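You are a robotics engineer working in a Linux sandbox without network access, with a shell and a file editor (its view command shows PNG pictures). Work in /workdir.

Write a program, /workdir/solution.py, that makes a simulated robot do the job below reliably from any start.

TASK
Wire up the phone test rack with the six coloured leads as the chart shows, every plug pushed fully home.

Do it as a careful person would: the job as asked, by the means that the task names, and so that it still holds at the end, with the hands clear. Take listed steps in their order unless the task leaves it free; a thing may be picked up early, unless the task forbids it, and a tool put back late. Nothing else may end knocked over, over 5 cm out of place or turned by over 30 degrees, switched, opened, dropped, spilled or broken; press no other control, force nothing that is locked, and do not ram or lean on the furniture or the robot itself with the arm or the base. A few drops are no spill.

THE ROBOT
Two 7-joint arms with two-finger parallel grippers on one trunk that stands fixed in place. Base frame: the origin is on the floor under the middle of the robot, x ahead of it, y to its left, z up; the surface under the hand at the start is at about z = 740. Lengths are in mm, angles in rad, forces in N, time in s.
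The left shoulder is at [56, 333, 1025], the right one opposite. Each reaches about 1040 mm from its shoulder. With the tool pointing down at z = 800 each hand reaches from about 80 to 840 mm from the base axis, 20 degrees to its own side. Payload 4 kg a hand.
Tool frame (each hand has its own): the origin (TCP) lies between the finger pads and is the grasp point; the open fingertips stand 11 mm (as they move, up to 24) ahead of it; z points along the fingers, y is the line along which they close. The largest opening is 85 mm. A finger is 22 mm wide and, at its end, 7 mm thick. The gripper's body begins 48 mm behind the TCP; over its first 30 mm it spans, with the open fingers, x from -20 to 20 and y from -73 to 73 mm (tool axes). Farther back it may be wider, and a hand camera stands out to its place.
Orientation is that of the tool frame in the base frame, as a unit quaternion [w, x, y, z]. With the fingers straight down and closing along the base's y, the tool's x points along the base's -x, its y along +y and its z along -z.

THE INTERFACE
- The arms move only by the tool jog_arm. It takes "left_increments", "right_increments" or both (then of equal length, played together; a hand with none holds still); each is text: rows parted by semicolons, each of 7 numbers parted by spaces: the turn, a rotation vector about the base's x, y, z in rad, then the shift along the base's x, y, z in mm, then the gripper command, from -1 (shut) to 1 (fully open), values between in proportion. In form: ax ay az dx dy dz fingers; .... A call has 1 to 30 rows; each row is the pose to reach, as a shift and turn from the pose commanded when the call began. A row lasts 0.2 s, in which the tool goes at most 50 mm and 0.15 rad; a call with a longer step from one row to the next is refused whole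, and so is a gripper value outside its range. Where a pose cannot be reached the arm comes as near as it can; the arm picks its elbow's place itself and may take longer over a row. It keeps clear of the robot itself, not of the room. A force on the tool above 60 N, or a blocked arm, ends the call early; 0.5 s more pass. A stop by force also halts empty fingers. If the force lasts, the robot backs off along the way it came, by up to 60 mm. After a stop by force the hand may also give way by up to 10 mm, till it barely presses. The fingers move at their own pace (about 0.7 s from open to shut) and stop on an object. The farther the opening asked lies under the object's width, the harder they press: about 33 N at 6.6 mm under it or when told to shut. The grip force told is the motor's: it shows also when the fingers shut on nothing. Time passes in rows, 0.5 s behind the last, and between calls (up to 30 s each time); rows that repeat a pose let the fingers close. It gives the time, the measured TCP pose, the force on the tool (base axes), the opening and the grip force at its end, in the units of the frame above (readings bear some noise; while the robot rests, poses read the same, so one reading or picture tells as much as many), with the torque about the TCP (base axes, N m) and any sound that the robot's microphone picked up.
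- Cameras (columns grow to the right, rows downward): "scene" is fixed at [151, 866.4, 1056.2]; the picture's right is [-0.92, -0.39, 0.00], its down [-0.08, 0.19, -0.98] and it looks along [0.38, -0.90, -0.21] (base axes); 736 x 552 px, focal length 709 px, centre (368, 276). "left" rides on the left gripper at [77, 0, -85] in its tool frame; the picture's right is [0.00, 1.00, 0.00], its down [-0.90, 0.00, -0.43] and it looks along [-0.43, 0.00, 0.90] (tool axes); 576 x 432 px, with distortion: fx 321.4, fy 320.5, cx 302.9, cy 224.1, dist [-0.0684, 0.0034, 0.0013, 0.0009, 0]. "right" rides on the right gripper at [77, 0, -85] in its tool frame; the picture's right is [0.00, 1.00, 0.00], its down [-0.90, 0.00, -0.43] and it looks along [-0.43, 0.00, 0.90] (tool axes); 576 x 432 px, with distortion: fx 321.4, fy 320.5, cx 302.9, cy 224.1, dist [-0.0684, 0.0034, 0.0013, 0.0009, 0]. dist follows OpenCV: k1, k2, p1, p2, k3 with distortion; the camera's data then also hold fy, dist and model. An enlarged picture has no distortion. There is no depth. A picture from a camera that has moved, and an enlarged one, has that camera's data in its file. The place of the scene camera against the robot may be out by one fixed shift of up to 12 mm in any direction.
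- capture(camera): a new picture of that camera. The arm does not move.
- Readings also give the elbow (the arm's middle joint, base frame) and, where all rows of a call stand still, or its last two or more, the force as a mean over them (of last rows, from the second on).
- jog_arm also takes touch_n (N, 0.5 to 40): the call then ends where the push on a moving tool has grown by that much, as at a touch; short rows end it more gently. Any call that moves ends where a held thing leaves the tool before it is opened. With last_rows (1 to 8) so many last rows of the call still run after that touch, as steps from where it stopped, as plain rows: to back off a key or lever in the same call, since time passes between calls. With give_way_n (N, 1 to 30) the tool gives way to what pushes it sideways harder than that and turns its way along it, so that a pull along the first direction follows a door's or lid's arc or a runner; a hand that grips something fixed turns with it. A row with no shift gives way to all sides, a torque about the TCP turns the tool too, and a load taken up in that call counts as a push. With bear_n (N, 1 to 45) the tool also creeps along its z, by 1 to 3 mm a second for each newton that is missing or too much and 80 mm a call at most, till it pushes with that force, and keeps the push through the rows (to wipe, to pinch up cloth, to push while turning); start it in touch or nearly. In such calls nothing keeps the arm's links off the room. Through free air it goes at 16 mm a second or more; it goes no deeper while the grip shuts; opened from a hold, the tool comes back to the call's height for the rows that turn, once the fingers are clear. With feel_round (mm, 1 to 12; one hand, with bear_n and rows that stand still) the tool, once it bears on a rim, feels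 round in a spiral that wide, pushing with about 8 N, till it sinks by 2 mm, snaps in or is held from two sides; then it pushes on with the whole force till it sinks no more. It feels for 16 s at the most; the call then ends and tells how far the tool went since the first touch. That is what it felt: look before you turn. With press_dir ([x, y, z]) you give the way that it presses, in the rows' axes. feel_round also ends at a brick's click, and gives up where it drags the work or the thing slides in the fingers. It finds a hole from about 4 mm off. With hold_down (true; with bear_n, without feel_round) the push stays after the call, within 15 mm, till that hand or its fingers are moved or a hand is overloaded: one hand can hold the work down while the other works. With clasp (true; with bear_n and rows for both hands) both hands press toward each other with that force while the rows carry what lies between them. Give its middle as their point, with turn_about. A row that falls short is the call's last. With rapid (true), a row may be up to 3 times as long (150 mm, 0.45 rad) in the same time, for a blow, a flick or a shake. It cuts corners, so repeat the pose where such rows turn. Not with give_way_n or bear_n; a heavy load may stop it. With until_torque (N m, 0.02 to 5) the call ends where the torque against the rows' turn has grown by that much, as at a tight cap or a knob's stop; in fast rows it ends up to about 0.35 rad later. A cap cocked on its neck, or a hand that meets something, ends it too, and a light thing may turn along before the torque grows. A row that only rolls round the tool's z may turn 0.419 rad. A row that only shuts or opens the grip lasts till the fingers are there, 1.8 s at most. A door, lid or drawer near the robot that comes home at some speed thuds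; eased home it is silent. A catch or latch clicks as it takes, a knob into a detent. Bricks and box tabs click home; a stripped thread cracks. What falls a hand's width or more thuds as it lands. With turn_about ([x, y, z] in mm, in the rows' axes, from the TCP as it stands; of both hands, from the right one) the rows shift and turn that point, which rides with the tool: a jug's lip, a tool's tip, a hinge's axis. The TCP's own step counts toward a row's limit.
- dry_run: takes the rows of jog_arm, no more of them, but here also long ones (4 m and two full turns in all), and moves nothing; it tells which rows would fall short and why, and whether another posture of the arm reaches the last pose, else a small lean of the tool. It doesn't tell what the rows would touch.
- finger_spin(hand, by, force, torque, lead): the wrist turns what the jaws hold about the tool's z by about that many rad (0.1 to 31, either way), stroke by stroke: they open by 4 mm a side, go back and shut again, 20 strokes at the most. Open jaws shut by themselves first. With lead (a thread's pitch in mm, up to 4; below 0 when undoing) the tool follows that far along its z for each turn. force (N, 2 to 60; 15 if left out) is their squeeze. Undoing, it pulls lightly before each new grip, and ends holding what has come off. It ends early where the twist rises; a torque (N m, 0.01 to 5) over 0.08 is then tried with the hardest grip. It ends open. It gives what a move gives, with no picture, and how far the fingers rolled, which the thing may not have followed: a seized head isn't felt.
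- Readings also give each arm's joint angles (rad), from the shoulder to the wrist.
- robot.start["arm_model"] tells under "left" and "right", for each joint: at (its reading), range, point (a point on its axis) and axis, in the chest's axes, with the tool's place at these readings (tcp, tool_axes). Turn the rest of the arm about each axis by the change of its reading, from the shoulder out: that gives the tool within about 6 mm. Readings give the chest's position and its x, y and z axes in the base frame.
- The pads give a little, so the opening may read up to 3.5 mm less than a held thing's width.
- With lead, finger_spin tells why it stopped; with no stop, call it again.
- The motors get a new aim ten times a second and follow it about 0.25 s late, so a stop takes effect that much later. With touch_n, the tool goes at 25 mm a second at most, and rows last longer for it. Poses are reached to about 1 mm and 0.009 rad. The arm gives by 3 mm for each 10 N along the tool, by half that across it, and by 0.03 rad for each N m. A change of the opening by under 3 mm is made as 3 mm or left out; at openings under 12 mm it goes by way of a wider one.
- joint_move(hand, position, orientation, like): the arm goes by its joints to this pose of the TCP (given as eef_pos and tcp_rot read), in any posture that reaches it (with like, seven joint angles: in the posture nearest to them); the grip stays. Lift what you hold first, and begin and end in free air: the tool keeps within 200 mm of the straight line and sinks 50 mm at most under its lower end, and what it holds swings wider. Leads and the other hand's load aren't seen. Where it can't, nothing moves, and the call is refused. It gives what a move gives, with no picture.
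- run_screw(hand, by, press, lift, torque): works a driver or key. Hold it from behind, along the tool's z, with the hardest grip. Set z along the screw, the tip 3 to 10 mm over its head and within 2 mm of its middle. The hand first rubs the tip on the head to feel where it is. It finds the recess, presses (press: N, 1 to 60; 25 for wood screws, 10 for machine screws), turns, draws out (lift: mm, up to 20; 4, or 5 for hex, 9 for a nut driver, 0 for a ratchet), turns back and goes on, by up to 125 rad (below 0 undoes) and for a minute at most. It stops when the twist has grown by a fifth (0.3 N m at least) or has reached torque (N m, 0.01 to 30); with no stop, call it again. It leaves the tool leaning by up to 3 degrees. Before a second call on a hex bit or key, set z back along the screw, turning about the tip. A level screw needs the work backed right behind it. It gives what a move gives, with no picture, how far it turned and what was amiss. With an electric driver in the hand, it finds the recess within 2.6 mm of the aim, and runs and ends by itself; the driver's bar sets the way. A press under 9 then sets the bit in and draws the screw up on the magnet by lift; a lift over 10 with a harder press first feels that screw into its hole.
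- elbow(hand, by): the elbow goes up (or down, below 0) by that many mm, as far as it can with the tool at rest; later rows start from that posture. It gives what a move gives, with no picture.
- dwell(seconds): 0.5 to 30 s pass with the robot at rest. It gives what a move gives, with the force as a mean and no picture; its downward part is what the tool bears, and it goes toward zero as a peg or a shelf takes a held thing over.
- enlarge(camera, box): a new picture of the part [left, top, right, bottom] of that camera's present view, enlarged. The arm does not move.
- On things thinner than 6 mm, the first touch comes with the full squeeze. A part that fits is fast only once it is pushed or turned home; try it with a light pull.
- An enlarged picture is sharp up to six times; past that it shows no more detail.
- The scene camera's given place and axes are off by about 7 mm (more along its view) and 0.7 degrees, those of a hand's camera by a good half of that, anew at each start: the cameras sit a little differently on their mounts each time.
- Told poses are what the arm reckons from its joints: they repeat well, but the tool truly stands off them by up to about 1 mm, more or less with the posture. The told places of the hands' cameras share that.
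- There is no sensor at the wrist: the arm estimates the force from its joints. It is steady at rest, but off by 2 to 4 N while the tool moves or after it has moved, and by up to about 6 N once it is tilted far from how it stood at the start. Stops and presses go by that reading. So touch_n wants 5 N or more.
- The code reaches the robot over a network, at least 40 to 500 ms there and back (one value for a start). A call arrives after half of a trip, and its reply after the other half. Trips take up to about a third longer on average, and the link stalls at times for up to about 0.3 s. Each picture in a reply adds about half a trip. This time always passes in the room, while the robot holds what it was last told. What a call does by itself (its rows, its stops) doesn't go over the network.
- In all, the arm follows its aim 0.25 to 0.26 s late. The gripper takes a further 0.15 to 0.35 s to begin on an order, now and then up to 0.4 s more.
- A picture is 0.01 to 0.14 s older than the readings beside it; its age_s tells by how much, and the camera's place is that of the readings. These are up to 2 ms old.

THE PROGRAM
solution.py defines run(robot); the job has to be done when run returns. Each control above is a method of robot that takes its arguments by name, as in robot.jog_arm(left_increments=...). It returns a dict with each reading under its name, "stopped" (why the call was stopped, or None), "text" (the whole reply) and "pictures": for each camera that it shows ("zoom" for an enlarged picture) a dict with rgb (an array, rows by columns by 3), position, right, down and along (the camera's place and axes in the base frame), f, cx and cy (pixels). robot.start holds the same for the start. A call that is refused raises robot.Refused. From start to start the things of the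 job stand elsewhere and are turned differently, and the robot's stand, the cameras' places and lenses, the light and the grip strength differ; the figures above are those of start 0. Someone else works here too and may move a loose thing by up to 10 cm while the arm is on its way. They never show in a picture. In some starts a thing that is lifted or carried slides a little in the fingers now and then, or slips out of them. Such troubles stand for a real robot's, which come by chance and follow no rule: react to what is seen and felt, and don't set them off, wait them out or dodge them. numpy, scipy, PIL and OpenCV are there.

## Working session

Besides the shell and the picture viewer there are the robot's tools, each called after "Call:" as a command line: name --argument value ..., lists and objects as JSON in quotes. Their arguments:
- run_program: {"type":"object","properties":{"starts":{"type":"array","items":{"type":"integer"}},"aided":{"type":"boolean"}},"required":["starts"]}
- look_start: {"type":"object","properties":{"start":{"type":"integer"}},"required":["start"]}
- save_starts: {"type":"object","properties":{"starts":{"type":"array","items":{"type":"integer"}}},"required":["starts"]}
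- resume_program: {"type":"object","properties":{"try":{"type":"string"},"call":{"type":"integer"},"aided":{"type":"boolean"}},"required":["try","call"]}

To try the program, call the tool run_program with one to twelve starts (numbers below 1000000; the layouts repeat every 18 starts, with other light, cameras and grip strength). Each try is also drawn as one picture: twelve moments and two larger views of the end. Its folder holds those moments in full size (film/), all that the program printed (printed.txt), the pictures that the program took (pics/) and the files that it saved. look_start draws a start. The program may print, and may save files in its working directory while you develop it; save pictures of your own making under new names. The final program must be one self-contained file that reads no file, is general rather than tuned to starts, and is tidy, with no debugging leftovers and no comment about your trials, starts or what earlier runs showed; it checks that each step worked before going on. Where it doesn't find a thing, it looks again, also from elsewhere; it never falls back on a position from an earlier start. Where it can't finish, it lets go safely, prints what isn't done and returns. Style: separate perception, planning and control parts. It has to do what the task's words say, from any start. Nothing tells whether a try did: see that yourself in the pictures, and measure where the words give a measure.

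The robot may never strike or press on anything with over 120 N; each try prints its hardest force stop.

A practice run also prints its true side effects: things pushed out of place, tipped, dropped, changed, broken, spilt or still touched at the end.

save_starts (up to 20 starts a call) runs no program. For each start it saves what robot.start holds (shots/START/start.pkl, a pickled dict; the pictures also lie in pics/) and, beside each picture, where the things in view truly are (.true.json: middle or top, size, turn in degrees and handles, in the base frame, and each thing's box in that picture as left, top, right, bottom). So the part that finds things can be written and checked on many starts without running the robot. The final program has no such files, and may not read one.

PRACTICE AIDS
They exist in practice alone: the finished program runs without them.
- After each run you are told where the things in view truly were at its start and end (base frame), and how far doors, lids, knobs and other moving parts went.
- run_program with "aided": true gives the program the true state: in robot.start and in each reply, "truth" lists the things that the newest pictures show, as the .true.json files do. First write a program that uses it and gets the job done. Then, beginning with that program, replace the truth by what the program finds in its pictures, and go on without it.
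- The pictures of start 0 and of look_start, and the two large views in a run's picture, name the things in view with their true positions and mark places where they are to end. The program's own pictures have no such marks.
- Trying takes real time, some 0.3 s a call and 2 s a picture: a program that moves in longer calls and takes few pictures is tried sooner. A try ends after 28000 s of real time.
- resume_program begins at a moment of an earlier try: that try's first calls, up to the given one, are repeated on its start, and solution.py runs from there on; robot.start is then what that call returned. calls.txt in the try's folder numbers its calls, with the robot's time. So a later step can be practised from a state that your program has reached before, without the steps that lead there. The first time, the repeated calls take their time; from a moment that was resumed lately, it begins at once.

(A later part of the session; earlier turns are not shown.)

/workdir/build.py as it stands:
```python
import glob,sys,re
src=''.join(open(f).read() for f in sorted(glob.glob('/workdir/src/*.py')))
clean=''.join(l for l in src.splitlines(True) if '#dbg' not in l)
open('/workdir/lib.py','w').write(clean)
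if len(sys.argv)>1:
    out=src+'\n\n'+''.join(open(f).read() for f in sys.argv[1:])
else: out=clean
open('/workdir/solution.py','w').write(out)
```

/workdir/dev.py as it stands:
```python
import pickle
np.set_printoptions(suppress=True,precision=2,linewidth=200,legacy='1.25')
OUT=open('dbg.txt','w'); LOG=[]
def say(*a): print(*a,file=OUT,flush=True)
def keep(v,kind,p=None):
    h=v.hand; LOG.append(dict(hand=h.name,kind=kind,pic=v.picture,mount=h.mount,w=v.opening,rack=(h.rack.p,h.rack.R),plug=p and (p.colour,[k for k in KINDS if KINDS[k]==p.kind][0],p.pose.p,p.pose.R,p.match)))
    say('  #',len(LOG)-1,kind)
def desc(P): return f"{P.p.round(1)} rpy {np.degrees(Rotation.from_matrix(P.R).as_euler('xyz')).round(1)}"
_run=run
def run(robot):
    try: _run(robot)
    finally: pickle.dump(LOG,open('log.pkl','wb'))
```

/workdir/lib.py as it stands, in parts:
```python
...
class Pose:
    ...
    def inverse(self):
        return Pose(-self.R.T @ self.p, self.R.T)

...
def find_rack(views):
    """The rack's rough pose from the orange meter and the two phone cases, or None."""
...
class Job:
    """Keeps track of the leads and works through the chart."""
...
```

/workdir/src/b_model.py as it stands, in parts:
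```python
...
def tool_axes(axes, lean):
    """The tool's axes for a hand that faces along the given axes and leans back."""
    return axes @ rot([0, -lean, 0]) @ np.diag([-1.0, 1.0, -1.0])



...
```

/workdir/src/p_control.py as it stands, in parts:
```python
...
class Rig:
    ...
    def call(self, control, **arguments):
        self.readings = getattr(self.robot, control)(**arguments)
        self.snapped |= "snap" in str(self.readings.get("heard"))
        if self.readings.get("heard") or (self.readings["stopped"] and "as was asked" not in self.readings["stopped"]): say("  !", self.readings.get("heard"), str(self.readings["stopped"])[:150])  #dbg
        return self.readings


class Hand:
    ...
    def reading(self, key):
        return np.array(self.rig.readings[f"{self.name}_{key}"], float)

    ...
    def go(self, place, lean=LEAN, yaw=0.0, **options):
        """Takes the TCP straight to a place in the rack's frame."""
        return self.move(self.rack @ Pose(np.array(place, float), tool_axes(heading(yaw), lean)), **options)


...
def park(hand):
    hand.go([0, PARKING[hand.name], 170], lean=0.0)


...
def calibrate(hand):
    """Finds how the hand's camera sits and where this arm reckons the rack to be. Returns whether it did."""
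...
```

View /workdir/v/a.png

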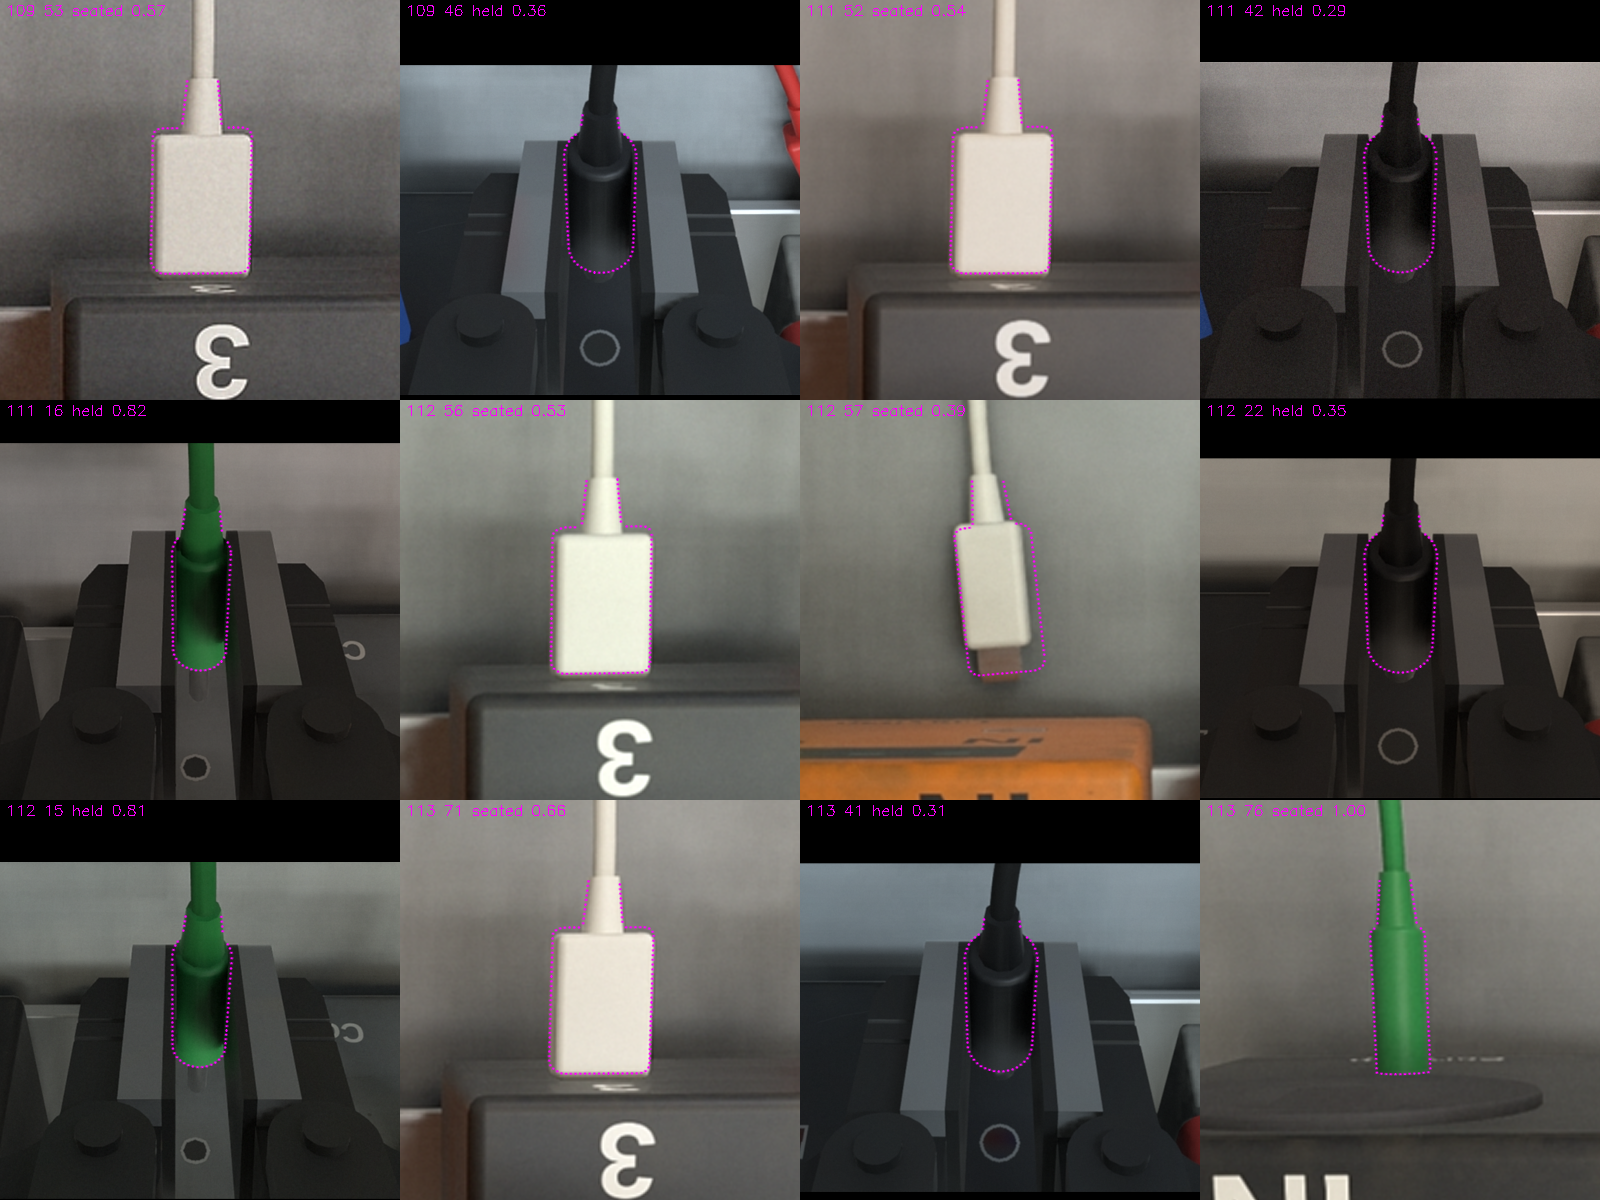

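```bash
cd /workdir && python - <<'E'
import pickle,numpy as np
np.set_printoptions(suppress=True,precision=2,linewidth=200)
for s in range(18):
    d=pickle.load(open(f'shots/{s}/start.pkl','rb'))
    print(s,*[f"{np.array(d[h+'_eef_pos']).round()} {np.array(d[h+'_joint angles'])} {np.array(d[h+'_elbow']).round()}" for h in('left','right')],np.array(d['chest position']).round())
m=d['arm_model']
for h in ('left','right'):
    print(h,{k:v for k,v in m[h].items() if k!='joints'} if isinstance(m[h],dict) else None)
    for j in m[h]['joints']: print(j)
E
```

```text
0 [ 427.  336. 1097.] [-0.97  0.61 -1.68  1.52  0.61  1.67  2.48] [ 184.  533. 1372.] [ 450.  -93. 1031.] [ 0.22  0.41 -0.49  1.44  0.2   1.34  2.42] [ 224. -300. 1411.] [   0.    0. 1025.]
1 [ 423.  180. 1086.] [-0.01  0.23 -0.51  1.5   0.12  1.44  2.63] [ 154.  337. 1435.] [ 424. -181. 1072.] [-0.32  0.33 -0.98  1.53  0.28  1.43  2.47] [ 183. -380. 1424.] [  -0.    0. 1025.]
2 [ 508.  193. 1021.] [-0.31  0.62 -1.09  1.4   0.55  1.44  2.38] [ 287.  413. 1369.] [ 429. -165. 1085.] [-0.15  0.31 -0.78  1.46  0.22  1.46  2.51] [ 181. -355. 1427.] [  -0.    0. 1025.]
3 [ 506.  197. 1031.] [-0.07  0.45 -0.56  1.4   0.24  1.36  2.65] [ 238.  349. 1405.] [ 458. -292. 1041.] [-0.76  0.65 -1.49  1.58  0.65  1.52  2.39] [ 233. -511. 1363.] [   0.   -0. 1025.]
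4 [ 520.  158. 1013.] [-0.07  0.56 -0.73  1.35  0.37  1.37  2.48] [ 280.  352. 1383.] [ 447. -309. 1080.] [-0.84  0.56 -1.5   1.51  0.56  1.58  2.5 ] [ 199. -501. 1383.] [  -0.   -0. 1025.]
5 [ 446.  112. 1088.] [ 0.25  0.34 -0.39  1.33  0.13  1.49  2.51] [ 196.  302. 1422.] [ 439. -320. 1077.] [-0.9   0.59 -1.57  1.55  0.59  1.58  2.49] [ 193. -516. 1378.] [  -0.   -0. 1025.]
6 [ 513.  180. 1018.] [-0.05  0.5  -0.61  1.39  0.28  1.34  2.58] [ 256.  347. 1397.] [ 503. -206. 1035.] [-0.3   0.54 -0.96  1.41  0.44  1.42  2.49] [ 260. -401. 1388.] [  -0.   -0. 1025.]
7 [ 456.  295. 1084.] [-0.74  0.48 -1.31  1.48  0.46  1.54  2.59] [ 192.  465. 1401.] [ 516. -170. 1032.] [-0.12  0.55 -0.79  1.33  0.39  1.42  2.49] [ 273. -364. 1386.] [  -0.    0. 1025.]
8 [ 495.  224. 1015.] [-0.31  0.49 -0.86  1.5   0.38  1.33  2.56] [ 243.  397. 1398.] [ 433. -155. 1071.] [-0.1   0.33 -0.75  1.48  0.23  1.43  2.48] [ 191. -350. 1424.] [  -0.   -0. 1025.]
9 [ 504.  203. 1039.] [-0.11  0.44 -0.61  1.4   0.25  1.38  2.64] [ 235.  356. 1406.] [ 518. -254. 1029.] [-0.4   0.55 -0.94  1.41  0.44  1.4   2.6 ] [ 254. -420. 1387.] [  -0.    0. 1025.]
10 [ 443.  120. 1055.] [ 0.09  0.37 -0.59  1.44  0.21  1.4   2.45] [ 209.  322. 1418.] [ 422. -183. 1093.] [-0.34  0.33 -1.01  1.48  0.27  1.49  2.48] [ 179. -381. 1425.] [   0.   -0. 1025.]
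11 [ 491.  233. 1050.] [-0.04  0.35 -0.38  1.44  0.13  1.37  2.8 ] [ 202.  342. 1421.] [ 501. -210. 1055.] [-0.28  0.49 -0.89  1.37  0.38  1.46  2.55] [ 246. -391. 1398.] [   0.    0. 1025.]
12 [ 431.  160. 1082.] [-0.01  0.28 -0.59  1.46  0.16  1.45  2.56] [ 174.  338. 1430.] [ 490. -235. 1022.] [-0.41  0.52 -1.    1.5   0.44  1.36  2.52] [ 243. -420. 1393.] [   0.    0. 1025.]
13 [ 452.   83. 1091.] [ 0.31  0.39 -0.4   1.25  0.15  1.52  2.45] [ 214.  287. 1414.] [ 451. -305. 1075.] [-0.82  0.58 -1.5   1.52  0.58  1.57  2.48] [ 205. -502. 1381.] [   0.    0. 1025.]
14 [ 500.  213. 1041.] [-0.28  0.49 -0.86  1.41  0.37  1.41  2.55] [ 244.  390. 1398.] [ 427. -170. 1107.] [-0.22  0.31 -0.87  1.41  0.24  1.53  2.5 ] [ 180. -364. 1427.] [   0.   -0. 1025.]
15 [ 434.  153. 1053.] [ 0.14  0.28 -0.4   1.52  0.11  1.35  2.59] [ 175.  320. 1429.] [ 479. -256. 1032.] [-0.57  0.57 -1.24  1.52  0.55  1.43  2.45] [ 242. -459. 1382.] [   0.   -0. 1025.]
16 [ 508.  369. 1037.] [ 0.36  0.38  0.66  1.48 -0.24  1.35 -2.82] [ 212.  281. 1414.] [ 452.  -84. 1043.] [ 0.28  0.41 -0.43  1.39  0.17  1.38  2.44] [ 221. -290. 1412.] [  -0.    0. 1025.]
17 [ 468.  276. 1015.] [-0.4   0.37 -0.74  1.61  0.26  1.26  2.76] [ 193.  394. 1419.] [ 442. -124. 1082.] [ 0.11  0.35 -0.55  1.38  0.18  1.47  2.48] [ 199. -320. 1422.] [   0.   -0. 1025.]
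left {'at': [-0.39985, 0.36687, -0.73653, 1.6153, 0.25604, 1.25926, 2.75797], 'range': [[-3.05433, 3.05433], [-2.19911, 2.19911], [-3.05433, 3.05433], [0.03491, 2.53073], [-3.05433, 3.05433], [-2.04204, 2.04204], [-3.05433, 3.05433]], 'point': [[60.0, 330.0, -128.4], [57.9, 334.9, 0.0], [124.9, 370.2, 196.4], [192.6, 393.7, 394.3], [374.8, 313.7, 331.8], [468.2, 275.9, 299.3], [468.1, 275.8, 131.9]], 'axis': [[0.0, 0.0, -1.0], [-0.3893, 0.9211, 0.0], [0.3304, 0.1397, 0.9334], [0.2891, 0.9265, -0.241], [0.8829, -0.3554, -0.307], [0.3734, 0.9277, 0.0001], [-0.0004, 0.0003, -1.0]], 'slides': [False, False, False, False, False, False, False], 'tcp': [468.1, 275.8, -10.2], 'tool_axes': [[-1.0, -0.0009, 0.0004], [-0.0009, 1.0, 0.0003], [-0.0004, 0.0003, -1.0]]}Traceback (most recent call last):
  File "<stdin>", line 9, in <module>
KeyError: 'joints'
```

```bash
cd /workdir && python - <<'E'
p='src/p_control.py'; s=open(p).read()
s=s.replace('''        self.snapped |= "snap" in str(self.readings.get("heard"))
''','''        self.snapped |= "snap" in str(self.readings.get("heard"))
        trace(self, control, arguments)  #dbg
''')
open(p,'w').write(s)
s=open('dev.py').read()
s=s.replace('_run=run','''TR=open('trace.txt','w')
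def trace(rig,control,a):
    h=rig.hands[a.get('hand') or ('left' if 'left_increments' in a else 'right')]; P=h.rack.inverse()@h.pose if h.rack else h.pose
    e=h.rack.inverse()(h.reading('elbow')) if h.rack else h.reading('elbow')
    print(round(rig.readings['time_s']),f"#{len(LOG)}",h.name[0],control[:5],P.p.round(),'z',P.R[:,2],'yaw',round(np.degrees(np.arctan2(-P.R[0,1],P.R[1,1]))),h.reading('joint angles'),e.round(),round(h.opening,1),h.reading('ft_force').round(),str(rig.readings['stopped'] or '')[:90],file=TR,flush=True)
_run=run''')
open('dev.py','w').write(s)
E
cat > ex1.py <<'E'
def _run(robot):
    job=Job(robot); hands=job.rig.hands
    rack = find_rack([hand.lens for hand in hands.values()])
    for hand in hands.values():
        hand.rack = rack; park(hand)
    hand=hands['right']; calibrate(hand)
    def up(by=300):
        r=job.rig.call('elbow',hand='right',by=by); say(r['text'][:400])
    hand.go([-60,-290,135],lean=-0.25)
    up()
    hand.go([-120,-258,90],lean=0.3,yaw=0.78)
    up()
    hand.go([-120,-258,20],lean=0.3,yaw=0.78)
    hand.go([-50,-265,25],lean=0.3,yaw=0)
    hand.go([-60,-290,135],lean=-0.25)
    up()
    hand.go([-120,-258,90],lean=0.3,yaw=1.4)
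    up()
    hand.go([-60,-290,135],lean=-0.25)
    up()
    hand.go([-120,-258,90],lean=0.3,yaw=-1.4)
    up()
    hand.go([-60,-290,135],lean=-0.25)
E
python build.py dev.py ex1.py
```

```text
(no output)
```

Call:
run_program --starts '[113]'

```text
start 113: the program ran to its end; ended at 56 s after 28 calls; force stops 0; side effects: none; picture: runs/016_start113/film.png
truly, at the start (base frame, mm): black lead middle [416.0, 88.0, 742.0]; black barrel plug middle [495.0, 163.0, 745.0], turned -60.0 degrees; black barrel plug middle [521.0, 118.0, 745.0], turned -60.0 degrees; blue lead middle [472.0, -21.0, 744.0]; blue slim plug middle [552.0, 50.0, 744.0], turned -64.0 degrees; blue wide plug middle [578.0, 5.0, 745.0], turned -62.0 degrees; red lead middle [482.0, -26.0, 743.0]; red slim plug middle [586.0, -54.0, 744.0], turned -119.0 degrees; red wide plug middle [562.0, -100.0, 744.0], turned -118.0 degrees; white lead middle [446.0, -158.0, 742.0]; white wide plug middle [554.0, -149.0, 744.0], turned -99.0 degrees; white slim plug middle [545.0, -200.0, 744.0], turned -99.0 degrees; yellow lead middle [471.0, -237.0, 742.0]; yellow wide plug middle [579.0, -253.0, 744.0], turned -112.0 degrees; yellow slim plug middle [558.0, -301.0, 744.0], turned -112.0 degrees; green lead middle [383.0, -398.0, 742.0]
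truly, at the end (base frame, mm): black lead middle [416.0, 88.0, 742.0]; black barrel plug middle [495.0, 163.0, 745.0], turned -60.0 degrees; black barrel plug middle [521.0, 118.0, 745.0], turned -60.0 degrees; blue lead middle [472.0, -21.0, 744.0]; blue slim plug middle [552.0, 50.0, 744.0], turned -64.0 degrees; blue wide plug middle [578.0, 5.0, 745.0], turned -62.0 degrees; red lead middle [482.0, -26.0, 743.0]; red slim plug middle [586.0, -54.0, 744.0], turned -119.0 degrees; red wide plug middle [562.0, -100.0, 744.0], turned -118.0 degrees; white lead middle [446.0, -158.0, 742.0]; white wide plug middle [554.0, -149.0, 744.0], turned -99.0 degrees; white slim plug middle [545.0, -200.0, 744.0], turned -99.0 degrees; yellow lead middle [471.0, -237.0, 742.0]; yellow wide plug middle [579.0, -253.0, 744.0], turned -112.0 degrees; yellow slim plug middle [558.0, -301.0, 744.0], turned -112.0 degrees; green lead middle [383.0, -398.0, 742.0]
```

```bash
cd /workdir && cat runs/016_start113/trace.txt | cut -c1-250; tail -n 30 runs/016_start113/dbg.txt | cut -c1-300 | head -20
```

```text
6 #0 l jog_a [ -0. 345. 170.] z [-0.01 -0.   -1.  ] yaw 0 [-0.11  0.79 -0.6   1.09  0.42  1.38  2.73] [-279.  474.  538.] 85.3 [ 0. -1. -2.] 
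8 #0 r jog_a [   0. -320.  169.] z [-0. -0. -1.] yaw 0 [ 2.41 -1.04  1.74  1.19  1.02  1.63  2.7 ] [-281. -456.  456.] 85.3 [-0. -0.  2.] 
10 #0 r jog_a [-86. -99. 110.] z [ 0.3   0.   -0.95] yaw 0 [ 2.6  -0.87  1.77  1.93  1.26  1.1   1.8 ] [-281. -377.  516.] 50.5 [-0. -0. -0.] 
12 #0 r jog_a [ -85. -101.   20.] z [ 0.29 -0.   -0.96] yaw 0 [ 2.68 -1.    1.95  2.    1.49  1.    1.63] [-238. -367.  470.] 50.5 [2. 0. 2.] 
13 #0 r jog_a [-84. -83.  20.] z [ 0.3   0.   -0.95] yaw 0 [ 2.73 -1.01  1.95  1.99  1.49  1.01  1.59] [-231. -353.  469.] 50.5 [1. 0. 1.] 
15 #0 r jog_a [-110. -100.  110.] z [ 0.29  0.   -0.96] yaw 0 [ 2.59 -0.84  1.76  1.99  1.24  1.08  1.76] [-290. -376.  527.] 85.3 [1. 1. 0.] 
17 #0 r jog_a [-45. -99.  64.] z [ 0.29  0.   -0.96] yaw 0 [ 2.65 -0.99  1.87  1.85  1.35  1.07  1.85] [-252. -369.  477.] 85.3 [-1. -1.  2.] 
20 #0 r jog_a [ -45. -290.   65.] z [ 0.29  0.   -0.96] yaw 0 [ 2.19 -1.03  1.8   1.88  1.33  1.02  2.27] [-347. -501.  462.] 85.3 [-0.  0.  2.] 
22 #0 r jog_a [ -60. -289.  135.] z [-0.25 -0.01 -0.97] yaw 0 [ 2.49 -1.08  1.84  1.19  0.91  1.76  2.67] [-262. -430.  443.] 85.3 [ 1. -2.  0.] 
25 #0 r elbow [ -60. -289.  135.] z [-0.25 -0.01 -0.97] yaw 0 [ 2.72 -0.81  2.6   1.18  0.38  1.5   3.04] [-280. -325.  532.] 85.3 [-1. -1.  1.] 
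28 #0 r jog_a [-121. -258.   90.] z [ 0.21  0.21 -0.95] yaw 45 [ 2.01 -1.18  1.49  1.99  1.2   1.18  3.06] [-389. -563.  406.] 85.3 [ 0. -0.  1.] 
29 #0 r elbow [-121. -258.   90.] z [ 0.21  0.21 -0.95] yaw 45 [ 2.01 -1.18  1.49  1.99  1.2   1.18  3.06] [-389. -562.  407.] 85.3 [0. 0. 1.] 
30 #0 r jog_a [-120. -258.   20.] z [ 0.21  0.21 -0.95] yaw 45 [ 2.04 -1.28  1.63  2.05  1.38  1.09  2.99] [-373. -571.  366.] 85.3 [-1. -1.  2.] 
33 #0 r jog_a [ -50. -266.   25.] z [ 0.29 -0.   -0.96] yaw 0 [ 2.24 -1.16  1.77  1.93  1.5   1.09  2.1 ] [-315. -510.  414.] 85.3 [-1. -1.  0.] 
35 #0 r jog_a [ -60. -289.  135.] z [-0.24 -0.   -0.97] yaw 0 [ 2.48 -1.12  1.75  1.21  0.97  1.79  2.63] [-260. -441.  428.] 85.3 [ 0. -1.  1.] 
37 #0 r elbow [ -60. -289.  135.] z [-0.24 -0.   -0.97] yaw 0 [ 2.73 -0.8   2.62  1.19  0.37  1.49  3.05] [-282. -323.  535.] 85.3 [ 0. -1.  1.] 
40 #0 r jog_a [ -97. -270.  107.] z [-0.01  0.13 -0.99] yaw 48 [ 2.36 -1.59  0.99  1.66  1.43  2.05  3.06] [-261. -510.  238.] 85.3 [0. 0. 1.] 
41 #0 r elbow [ -97. -270.  107.] z [-0.01  0.13 -0.99] yaw 49 [ 2.36 -1.59  1.    1.66  1.43  2.05  3.06] [-260. -510.  239.] 85.3 [0. 0. 1.] 
44 #0 r jog_a [ -61. -289.  135.] z [-0.25  0.   -0.97] yaw 0 [ 2.47 -1.18  1.64  1.2   1.05  1.87  2.6 ] [-253. -449.  404.] 85.3 [-1. -0.  0.] 
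46 #0 r elbow [ -60. -289.  135.] z [-0.25  0.   -0.97] yaw 0 [ 2.7  -0.82  2.56  1.19  0.4   1.5   3.03] [-281. -332.  530.] 85.3 [-1. -0.  1.] 
50 #0 r jog_a [-120. -259.   90.] z [ 0.05 -0.29 -0.96] yaw -80 [ 2.73 -0.61  2.44  1.85  0.84  1.01  1.01] [-340. -298.  587.] 85.3 [ 1. -1.  1.] 
52 #0 r elbow [-120. -259.   90.] z [ 0.05 -0.29 -0.96] yaw -80 [ 2.96 -0.54  2.8   1.84  0.63  0.88  1.2 ] [-351. -239.  603.] 85.3 [ 0. -1.  1.] 
56 #0 r jog_a [ -60. -290.  135.] z [-0.25  0.   -0.97] yaw 0 [ 2.55 -0.95  2.14  1.19  0.69  1.62  2.82] [-275. -395.  490.] 85.3 [-2. -1.  2.] 
left_finger_force: 0.0
left_joint angles: [-0.108, 0.792, -0.602, 1.087, 0.422, 1.379, 2.733]
left_elbow: [355.0, 368.0, 1323.0]
right_eef_pos: [526.3, -381.5, 892.3]
right_tcp_rot: [0.021, -0.409, 0.91, 0.061]
right_ft_fo
time_s: 46.4
left_eef_pos: [631.8, 234.8, 954.7]
left_tcp_rot: [-0.002, 0.009, 1.0, 0.0]
left_ft_force: [-0.6, -0.5, -1.2]
left_moment: [0.11, 0.06, 0.0]
left_grip_width: 85.3
left_finger_force: 0.1
left_joint angles: [-0.108, 0.792, -0.602, 1.087, 0.422, 1.379, 2.733]
left_elbow: [354.9, 368.1, 1322.8]
right_eef_pos: [563.2, -400.4, 920.8]
right_tcp_rot: [-0.124, -0.003, 0.992, 0.001]
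right_ft_fo
time_s: 52.0
left_eef_pos: [631.8, 234.9, 954.6]
```

```bash
cd /workdir && cat > ex1.py <<'E'
def _run(robot):
    job=Job(robot); hands=job.rig.hands
    say(robot.start['right_joint angles'],robot.start['left_joint angles'])
    rack = find_rack([hand.lens for hand in hands.values()])
    for name,hand in hands.items():
        hand.rack = rack
        side=1 if name=='left' else -1
        goal=Pose(np.array([480.,side*280,1000]),tool_axes(np.eye(3),0.0))
        x,y,z,w=Rotation.from_matrix(goal.R).as_quat()
        try:
            r=job.rig.call('joint_move',hand=name,position=goal.p.tolist(),orientation=[w,x,y,z],like=[-0.2,0.5,-0.4,1.5,-2.8,-1.3,-0.4]); say(r['text'][:200])
        except robot.Refused as e: say('refused',e)
        park(hand)
    hand=hands['right']; calibrate(hand)
    def up(by=300):
        r=job.rig.call('elbow',hand='right',by=by)
    hand.go([-60,-290,135],lean=-0.25)
    up()
    hand.go([-120,-258,90],lean=0.3,yaw=0.78)
    up()
    hand.go([-120,-258,20],lean=0.3,yaw=0.78)
    hand.go([-50,-265,25],lean=0.3,yaw=0)
    hand.go([-60,-290,135],lean=-0.25)
    up()
    hand.go([-120,-258,90],lean=0.3,yaw=1.2)
    up()
    hand.go([-60,-290,135],lean=-0.25)
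    up()
    hand.go([-120,-258,90],lean=0.3,yaw=-1.4)
    up()
    hand.go([-60,-290,135],lean=-0.25)
E
python build.py dev.py ex1.py
```

```text
(no output)
```

Call:
run_program --starts '[113]'

```text
start 113: the program ran to its end; ended at 79 s after 30 calls; force stops 0; side effects: none; picture: runs/017_start113/film.png
truly, at the start (base frame, mm): black lead middle [416.0, 88.0, 742.0]; black barrel plug middle [495.0, 163.0, 745.0], turned -60.0 degrees; black barrel plug middle [521.0, 118.0, 745.0], turned -60.0 degrees; blue lead middle [472.0, -21.0, 744.0]; blue slim plug middle [552.0, 50.0, 744.0], turned -64.0 degrees; blue wide plug middle [578.0, 5.0, 745.0], turned -62.0 degrees; red lead middle [482.0, -26.0, 743.0]; red slim plug middle [586.0, -54.0, 744.0], turned -119.0 degrees; red wide plug middle [562.0, -100.0, 744.0], turned -118.0 degrees; white lead middle [446.0, -158.0, 742.0]; white wide plug middle [554.0, -149.0, 744.0], turned -99.0 degrees; white slim plug middle [545.0, -200.0, 744.0], turned -99.0 degrees; yellow lead middle [471.0, -237.0, 742.0]; yellow wide plug middle [579.0, -253.0, 744.0], turned -112.0 degrees; yellow slim plug middle [558.0, -301.0, 744.0], turned -112.0 degrees; green lead middle [383.0, -398.0, 742.0]
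truly, at the end (base frame, mm): black lead middle [416.0, 88.0, 742.0]; black barrel plug middle [495.0, 163.0, 745.0], turned -60.0 degrees; black barrel plug middle [521.0, 118.0, 745.0], turned -60.0 degrees; blue lead middle [472.0, -21.0, 744.0]; blue slim plug middle [552.0, 50.0, 744.0], turned -64.0 degrees; blue wide plug middle [578.0, 5.0, 745.0], turned -62.0 degrees; red lead middle [482.0, -26.0, 743.0]; red slim plug middle [586.0, -54.0, 744.0], turned -119.0 degrees; red wide plug middle [562.0, -100.0, 744.0], turned -118.0 degrees; white lead middle [446.0, -158.0, 742.0]; white wide plug middle [554.0, -149.0, 744.0], turned -99.0 degrees; white slim plug middle [545.0, -200.0, 744.0], turned -99.0 degrees; yellow lead middle [471.0, -237.0, 742.0]; yellow wide plug middle [579.0, -253.0, 744.0], turned -112.0 degrees; yellow slim plug middle [558.0, -301.0, 744.0], turned -112.0 degrees; green lead middle [383.0, -398.0, 742.0]
```

```bash
cd /workdir && cat runs/017_start113/trace.txt | cut -c1-250; cat runs/017_start113/dbg.txt | cut -c1-400 | head -20
```

```text
14 #0 l joint [-153.  387.  215.] z [-0.  0. -1.] yaw 1 [-0.25  0.36 -0.52  1.62 -2.95 -1.21 -0.3 ] [-434.  475.  634.] 85.3 [ 0. -0. -1.] 
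16 #0 l jog_a [  1. 344. 170.] z [ 0.  0. -1.] yaw 0 [-0.08  0.78 -0.53  1.09 -2.77 -1.36 -0.38] [-283.  464.  542.] 85.3 [-1. -0. -1.] 
30 #0 r joint [-143. -173.  215.] z [ 0.  0. -1.] yaw 1 [-0.25  0.36 -0.5   1.62 -2.96 -1.2  -0.3 ] [-422. -269.  635.] 85.3 [-1. -1.  0.] 
32 #0 r jog_a [  -1. -320.  170.] z [-0. -0. -1.] yaw 0 [-0.45  0.76 -0.57  1.15 -2.75 -1.34 -0.09] [-305. -354.  548.] 85.3 [-2. -0.  0.] 
34 #0 r jog_a [-85. -99. 110.] z [ 0.29  0.   -0.96] yaw 0 [-0.04  0.49 -0.48  1.87 -2.55 -0.62 -0.83] [-367. -241.  612.] 50.5 [ 1. -1.  1.] 
36 #0 r jog_a [ -85. -100.   20.] z [ 0.29  0.   -0.96] yaw 0 [ 0.11  0.64 -0.28  1.97 -2.35 -0.36 -1.05] [-313. -205.  578.] 50.5 [1. 0. 1.] 
38 #0 r jog_a [-85. -83.  20.] z [ 0.3  -0.   -0.95] yaw 0 [ 0.17  0.64 -0.25  1.96 -2.34 -0.36 -1.1 ] [-315. -189.  578.] 50.5 [ 1. -0.  0.] 
39 #0 r jog_a [-110. -100.  111.] z [ 0.29 -0.   -0.96] yaw 0 [-0.02  0.44 -0.46  1.95 -2.57 -0.59 -0.85] [-385. -236.  621.] 85.3 [-0.  0.  1.] 
41 #0 r jog_a [ -45. -101.   64.] z [ 0.29  0.   -0.96] yaw 0 [-0.01  0.63 -0.41  1.81 -2.49 -0.55 -0.82] [-320. -227.  582.] 85.3 [-1. -0.  2.] 
44 #0 r jog_a [ -44. -290.   65.] z [ 0.29  0.   -0.96] yaw 0 [-0.56  0.65 -0.57  1.83 -2.52 -0.52 -0.38] [-354. -356.  578.] 85.3 [ 1. -0.  0.] 
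46 #0 r jog_a [ -61. -289.  136.] z [-0.24 -0.   -0.97] yaw 0 [-0.41  0.83 -0.61  1.16 -2.72 -1.52 -0.17] [-281. -346.  525.] 85.3 [-1. -1.  0.] 
48 #0 r elbow [ -60. -289.  136.] z [-0.24 -0.   -0.97] yaw 0 [-0.27  0.78 -0.3   1.17 -2.92 -1.47 -0.02] [-281. -301.  540.] 85.3 [-1. -1.  0.] 
51 #0 r jog_a [-120. -258.   90.] z [ 0.21  0.2  -0.96] yaw 45 [-0.9   0.64 -0.93  1.94 -2.67 -0.62  0.54] [-414. -418.  579.] 85.3 [ 1. -1.  2.] 
53 #0 r elbow [-120. -258.   89.] z [ 0.21  0.2  -0.96] yaw 45 [-0.71  0.53 -0.62  1.95 -3.04 -0.57  0.88] [-408. -360.  604.] 85.3 [-0. -1.  2.] 
54 #0 r jog_a [-120. -258.   20.] z [ 0.21  0.21 -0.96] yaw 45 [-0.7   0.7  -0.63  2.01 -2.78 -0.39  0.68] [-363. -397.  564.] 85.3 [-0. -1.  2.] 
56 #0 r jog_a [ -50. -265.   25.] z [ 0.3   0.   -0.96] yaw 0 [-0.33  0.66 -0.31  1.91 -2.67 -0.33 -0.32] [-323. -306.  574.] 85.3 [-2.  1.  2.] 
58 #0 r jog_a [ -61. -290.  135.] z [-0.25 -0.01 -0.97] yaw 0 [-0.36  0.82 -0.51  1.16 -2.78 -1.5  -0.12] [-281. -332.  530.] 85.3 [-1. -1.  1.] 
60 #0 r elbow [ -60. -290.  135.] z [-0.25 -0.   -0.97] yaw 0 [-0.31  0.79 -0.39  1.16 -2.86 -1.49 -0.06] [-280. -314.  536.] 85.3 [-1. -1.  1.] 
64 #0 r jog_a [-120. -259.   90.] z [ 0.1   0.28 -0.96] yaw 68 [-0.92  0.75 -0.98  1.81 -2.71 -0.81  1.01] [-398. -447.  552.] 85.3 [1. 0. 2.] 
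65 #0 r elbow [-120. -258.   90.] z [ 0.1   0.28 -0.96] yaw 68 [-0.79  0.64 -0.74  1.82 -2.96 -0.77  1.24] [-393. -399.  579.] 85.3 [1. 0. 0.] 
68 #0 r jog_a [ -60. -290.  134.] z [-0.25 -0.   -0.97] yaw 0 [-0.36  0.82 -0.49  1.15 -2.8  -1.51 -0.11] [-279. -330.  530.] 85.3 [-1.  0.  2.] 
70 #0 r elbow [ -60. -290.  135.] z [-0.25 -0.   -0.97] yaw 0 [-0.3   0.79 -0.37  1.16 -2.88 -1.49 -0.05] [-280. -312.  536.] 85.3 [-1.  0.  2.] 
74 #0 r jog_a [-121. -258.   90.] z [ 0.06 -0.29 -0.96] yaw -81 [ 0.09  0.51 -0.03  1.84 -2.71 -0.81 -1.83] [-358. -205.  607.] 85.3 [1. 2. 1.] 
75 #0 r elbow [-121. -258.   90.] z [ 0.06 -0.29 -0.96] yaw -80 [ 0.09  0.51 -0.03  1.84 -2.71 -0.81 -1.83] [-358. -205.  607.] 85.3 [1. 2. 1.] 
79 #0 r jog_a [ -60. -290.  135.] z [-0.24  0.   -0.97] yaw 0 [-0.38  0.82 -0.53  1.16 -2.77 -1.5  -0.12] [-281. -336.  529.] 85.3 [-2. -0.  2.] 
[2.068, -0.642, 1.33, 1.567, 0.628, 1.716, 2.454] [-0.002, 0.358, -0.721, 1.326, 0.232, 1.541, 2.449]
time_s: 13.9
left_eef_pos: [479.6, 280.1, 999.8]
left_tcp_rot: [0.0, -0.001, 1.0, 0.001]
left_ft_force: [0.4, -0.1, -0.8]
left_moment: [0.08, 0.06, -0.13]
left_grip_width: 85.3
left_finger_force: 0.0

time_s: 29.9
left_eef_pos: [632.5, 234.7, 955.2]
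left_tcp_rot: [0.001, 0.01, 1.0, 0.0]
left_ft_force: [-0.4, -0.3, -1.8]
left_moment: [0.04, 0.0, -0.13]
left_grip_width: 85.3
left_finger_force: 0.0
le
right calibrated 12 0.14 [ 623.29 -111.87  784.91] [-1.14  2.1   1.45]
```

View /workdir/runs/017_start113/film.png

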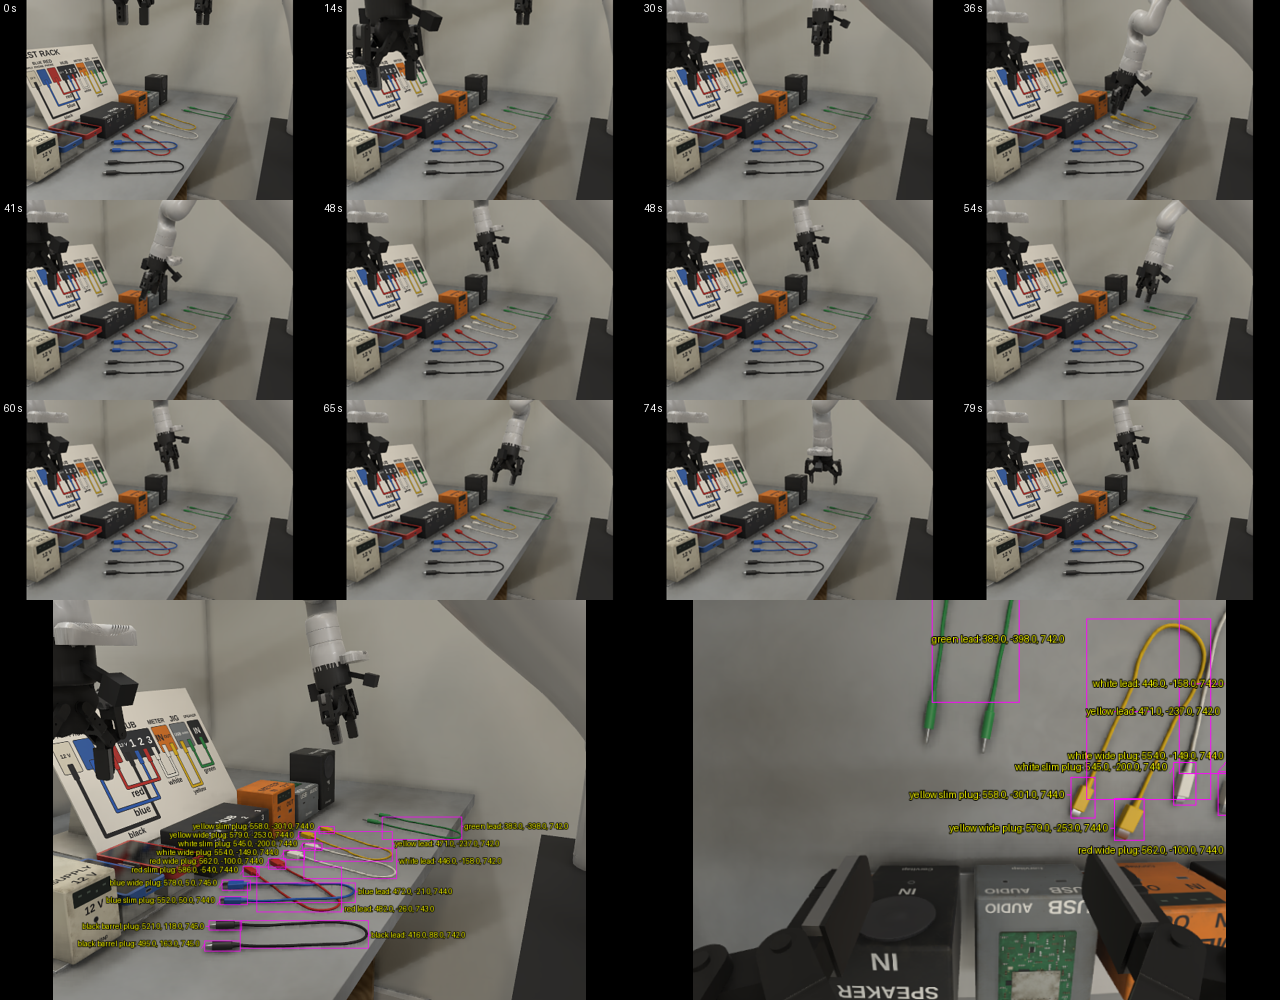

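```bash
cd /workdir && ls runs/017_start113/film; head -5 runs/017_start113/calls.txt; python - <<'E'
import pickle
d=pickle.load(open('shots/5/start.pkl','rb')); print(d['text'][:1500])
E
```

```text
00_0s.png
01_14s.png
02_30s.png
03_36s.png
04_41s.png
05_48s.png
06_48s.png
07_54s.png
08_60s.png
09_65s.png
10_74s.png
11_79s.png
1 13.9 s joint_move
2 15.8 s jog_arm
3 29.9 s joint_move
4 32.1 s jog_arm
5 34.4 s jog_arm
time_s: 0.0
left_eef_pos: [445.8, 112.2, 1087.7]
left_tcp_rot: [0.0, 0.0, 1.0, 0.0]
left_ft_force: [0.0, 0.0, 0.0]
left_moment: [0.0, 0.0, 0.0]
left_grip_width: 85.2
left_finger_force: 0.0
left_joint angles: [0.25, 0.342, -0.389, 1.335, 0.127, 1.489, 2.513]
left_elbow: [195.9, 301.8, 1422.1]
right_eef_pos: [439.2, -319.9, 1076.9]
right_tcp_rot: [0.001, 0.0, 1.0, 0.0]
right_ft_force: [0.0, 0.0, 0.0]
right_moment: [0.0, 0.0, 0.0]
right_grip_width: 85.2
right_finger_force: 0.2
right_joint angles: [-0.899, 0.59, -1.566, 1.548, 0.59, 1.585, 2.487]
right_elbow: [193.0, -516.1, 1378.1]
chest position: [-0.0, -0.2, 1024.7]
chest axes: [[1.0, 0.0004, 0.0], [-0.0004, 1.0, 0.0], [0.0, 0.0, 1.0]]
```

```bash
cd /workdir && cat > ex1.py <<'E'
def _run(robot):
    job=Job(robot); hands=job.rig.hands
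    say(robot.start['right_joint angles'],robot.start['left_joint angles'])
    rack = find_rack([hand.lens for hand in hands.values()])
    for name,hand in hands.items():
        hand.rack = rack
        side=1 if name=='left' else -1
        goal=Pose(np.array([510.,side*280,1015]),tool_axes(np.eye(3),0.7))
        x,y,z,w=Rotation.from_matrix(goal.R).as_quat()
        for wrist in ((0.9, 0.15, 1.9), (0.9-np.pi, -0.15, 1.9-np.pi)):
          try:
            r=job.rig.call('joint_move',hand=name,position=goal.p.tolist(),orientation=[w,x,y,z],like=[0.0,0.15,-0.2,2.0,*wrist])
          except robot.Refused as e: say('refused',e)
        park(hand)
    for name,ys in (('right',(-345,-265,-150,-47)),('left',(0,100,250,345))):
      hand=hands[name]
      for y in ys:
        for yaw in (0.8,-0.8):
          hand.go([-60,y,135],lean=-0.25)
          hand.go([-100,y,20],lean=0.3,yaw=yaw)
          hand.go([-50,y,25],lean=0.3,yaw=0)
      park(hand)
E
python build.py dev.py ex1.py
```

```text
(no output)
```

Call:
run_program --starts '[113,110]'

```text
start 113: the program ran to its end; ended at 168 s after 56 calls; force stops 0; side effects: none; picture: runs/018_start113/film.png
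truly, at the start (base frame, mm): black lead middle [416.0, 88.0, 742.0]; black barrel plug middle [495.0, 163.0, 745.0], turned -60.0 degrees; black barrel plug middle [521.0, 118.0, 745.0], turned -60.0 degrees; blue lead middle [472.0, -21.0, 744.0]; blue slim plug middle [552.0, 50.0, 744.0], turned -64.0 degrees; blue wide plug middle [578.0, 5.0, 745.0], turned -62.0 degrees; red lead middle [482.0, -26.0, 743.0]; red slim plug middle [586.0, -54.0, 744.0], turned -119.0 degrees; red wide plug middle [562.0, -100.0, 744.0], turned -118.0 degrees; white lead middle [446.0, -158.0, 742.0]; white wide plug middle [554.0, -149.0, 744.0], turned -99.0 degrees; white slim plug middle [545.0, -200.0, 744.0], turned -99.0 degrees; yellow lead middle [471.0, -237.0, 742.0]; yellow wide plug middle [579.0, -253.0, 744.0], turned -112.0 degrees; yellow slim plug middle [558.0, -301.0, 744.0], turned -112.0 degrees; green lead middle [383.0, -398.0, 742.0]
truly, at the end (base frame, mm): black lead middle [416.0, 88.0, 742.0]; black barrel plug middle [495.0, 163.0, 745.0], turned -60.0 degrees; black barrel plug middle [521.0, 118.0, 745.0], turned -60.0 degrees; blue lead middle [472.0, -21.0, 744.0]; blue slim plug middle [552.0, 50.0, 744.0], turned -64.0 degrees; blue wide plug middle [578.0, 5.0, 745.0], turned -62.0 degrees; red lead middle [482.0, -26.0, 743.0]; red slim plug middle [586.0, -54.0, 744.0], turned -119.0 degrees; red wide plug middle [562.0, -100.0, 744.0], turned -118.0 degrees; white lead middle [446.0, -158.0, 742.0]; white wide plug middle [554.0, -149.0, 744.0], turned -99.0 degrees; white slim plug middle [545.0, -200.0, 744.0], turned -99.0 degrees; yellow lead middle [471.0, -237.0, 742.0]; yellow wide plug middle [579.0, -253.0, 744.0],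 turned -112.0 degrees; yellow slim plug middle [558.0, -301.0, 744.0], turned -112.0 degrees; green lead middle [383.0, -398.0, 742.0]

start 110: the program ran to its end; ended at 162 s after 56 calls; force stops 0; side effects: none; picture: runs/018_start110/film.png
truly, at the start (base frame, mm): black lead middle [290.0, 273.0, 742.0]; black barrel plug middle [382.0, 331.0, 745.0], turned -71.0 degrees; black barrel plug middle [399.0, 282.0, 745.0], turned -71.0 degrees; blue lead middle [336.0, 200.0, 742.0]; blue slim plug middle [439.0, 229.0, 744.0], turned -89.0 degrees; blue wide plug middle [442.0, 177.0, 744.0], turned -89.0 degrees; red lead middle [325.0, 66.0, 742.0]; red slim plug middle [432.0, 75.0, 744.0], turned -99.0 degrees; red wide plug middle [425.0, 23.0, 744.0], turned -99.0 degrees; white lead middle [282.0, -47.0, 742.0]; white wide plug middle [390.0, -28.0, 744.0], turned -83.0 degrees; white slim plug middle [383.0, -67.0, 744.0], turned -87.0 degrees; yellow lead middle [300.0, -122.0, 742.0]; yellow wide plug middle [407.0, -132.0, 744.0], turned -110.0 degrees; yellow slim plug middle [390.0, -181.0, 744.0], turned -109.0 degrees; green lead middle [274.0, -207.0, 742.0]
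truly, at the end (base frame, mm): black lead middle [290.0, 273.0, 742.0]; black barrel plug middle [382.0, 331.0, 745.0], turned -71.0 degrees; black barrel plug middle [399.0, 282.0, 745.0], turned -71.0 degrees; blue lead middle [336.0, 200.0, 742.0]; blue slim plug middle [439.0, 229.0, 744.0], turned -89.0 degrees; blue wide plug middle [442.0, 177.0, 744.0], turned -89.0 degrees; red lead middle [325.0, 66.0, 742.0]; red slim plug middle [432.0, 75.0, 744.0], turned -99.0 degrees; red wide plug middle [425.0, 23.0, 744.0], turned -99.0 degrees; white lead middle [282.0, -47.0, 742.0]; white wide plug middle [390.0, -28.0, 744.0], turned -83.0 degrees; white slim plug middle [383.0, -67.0, 744.0], turned -87.0 degrees; yellow lead middle [300.0, -122.0, 742.0]; yellow wide plug middle [407.0, -132.0, 744.0], turned -110.0 degrees; yellow slim plug middle [390.0, -181.0, 744.0], turned -109.0 degrees; green lead middle [274.0, -207.0, 742.0]
```

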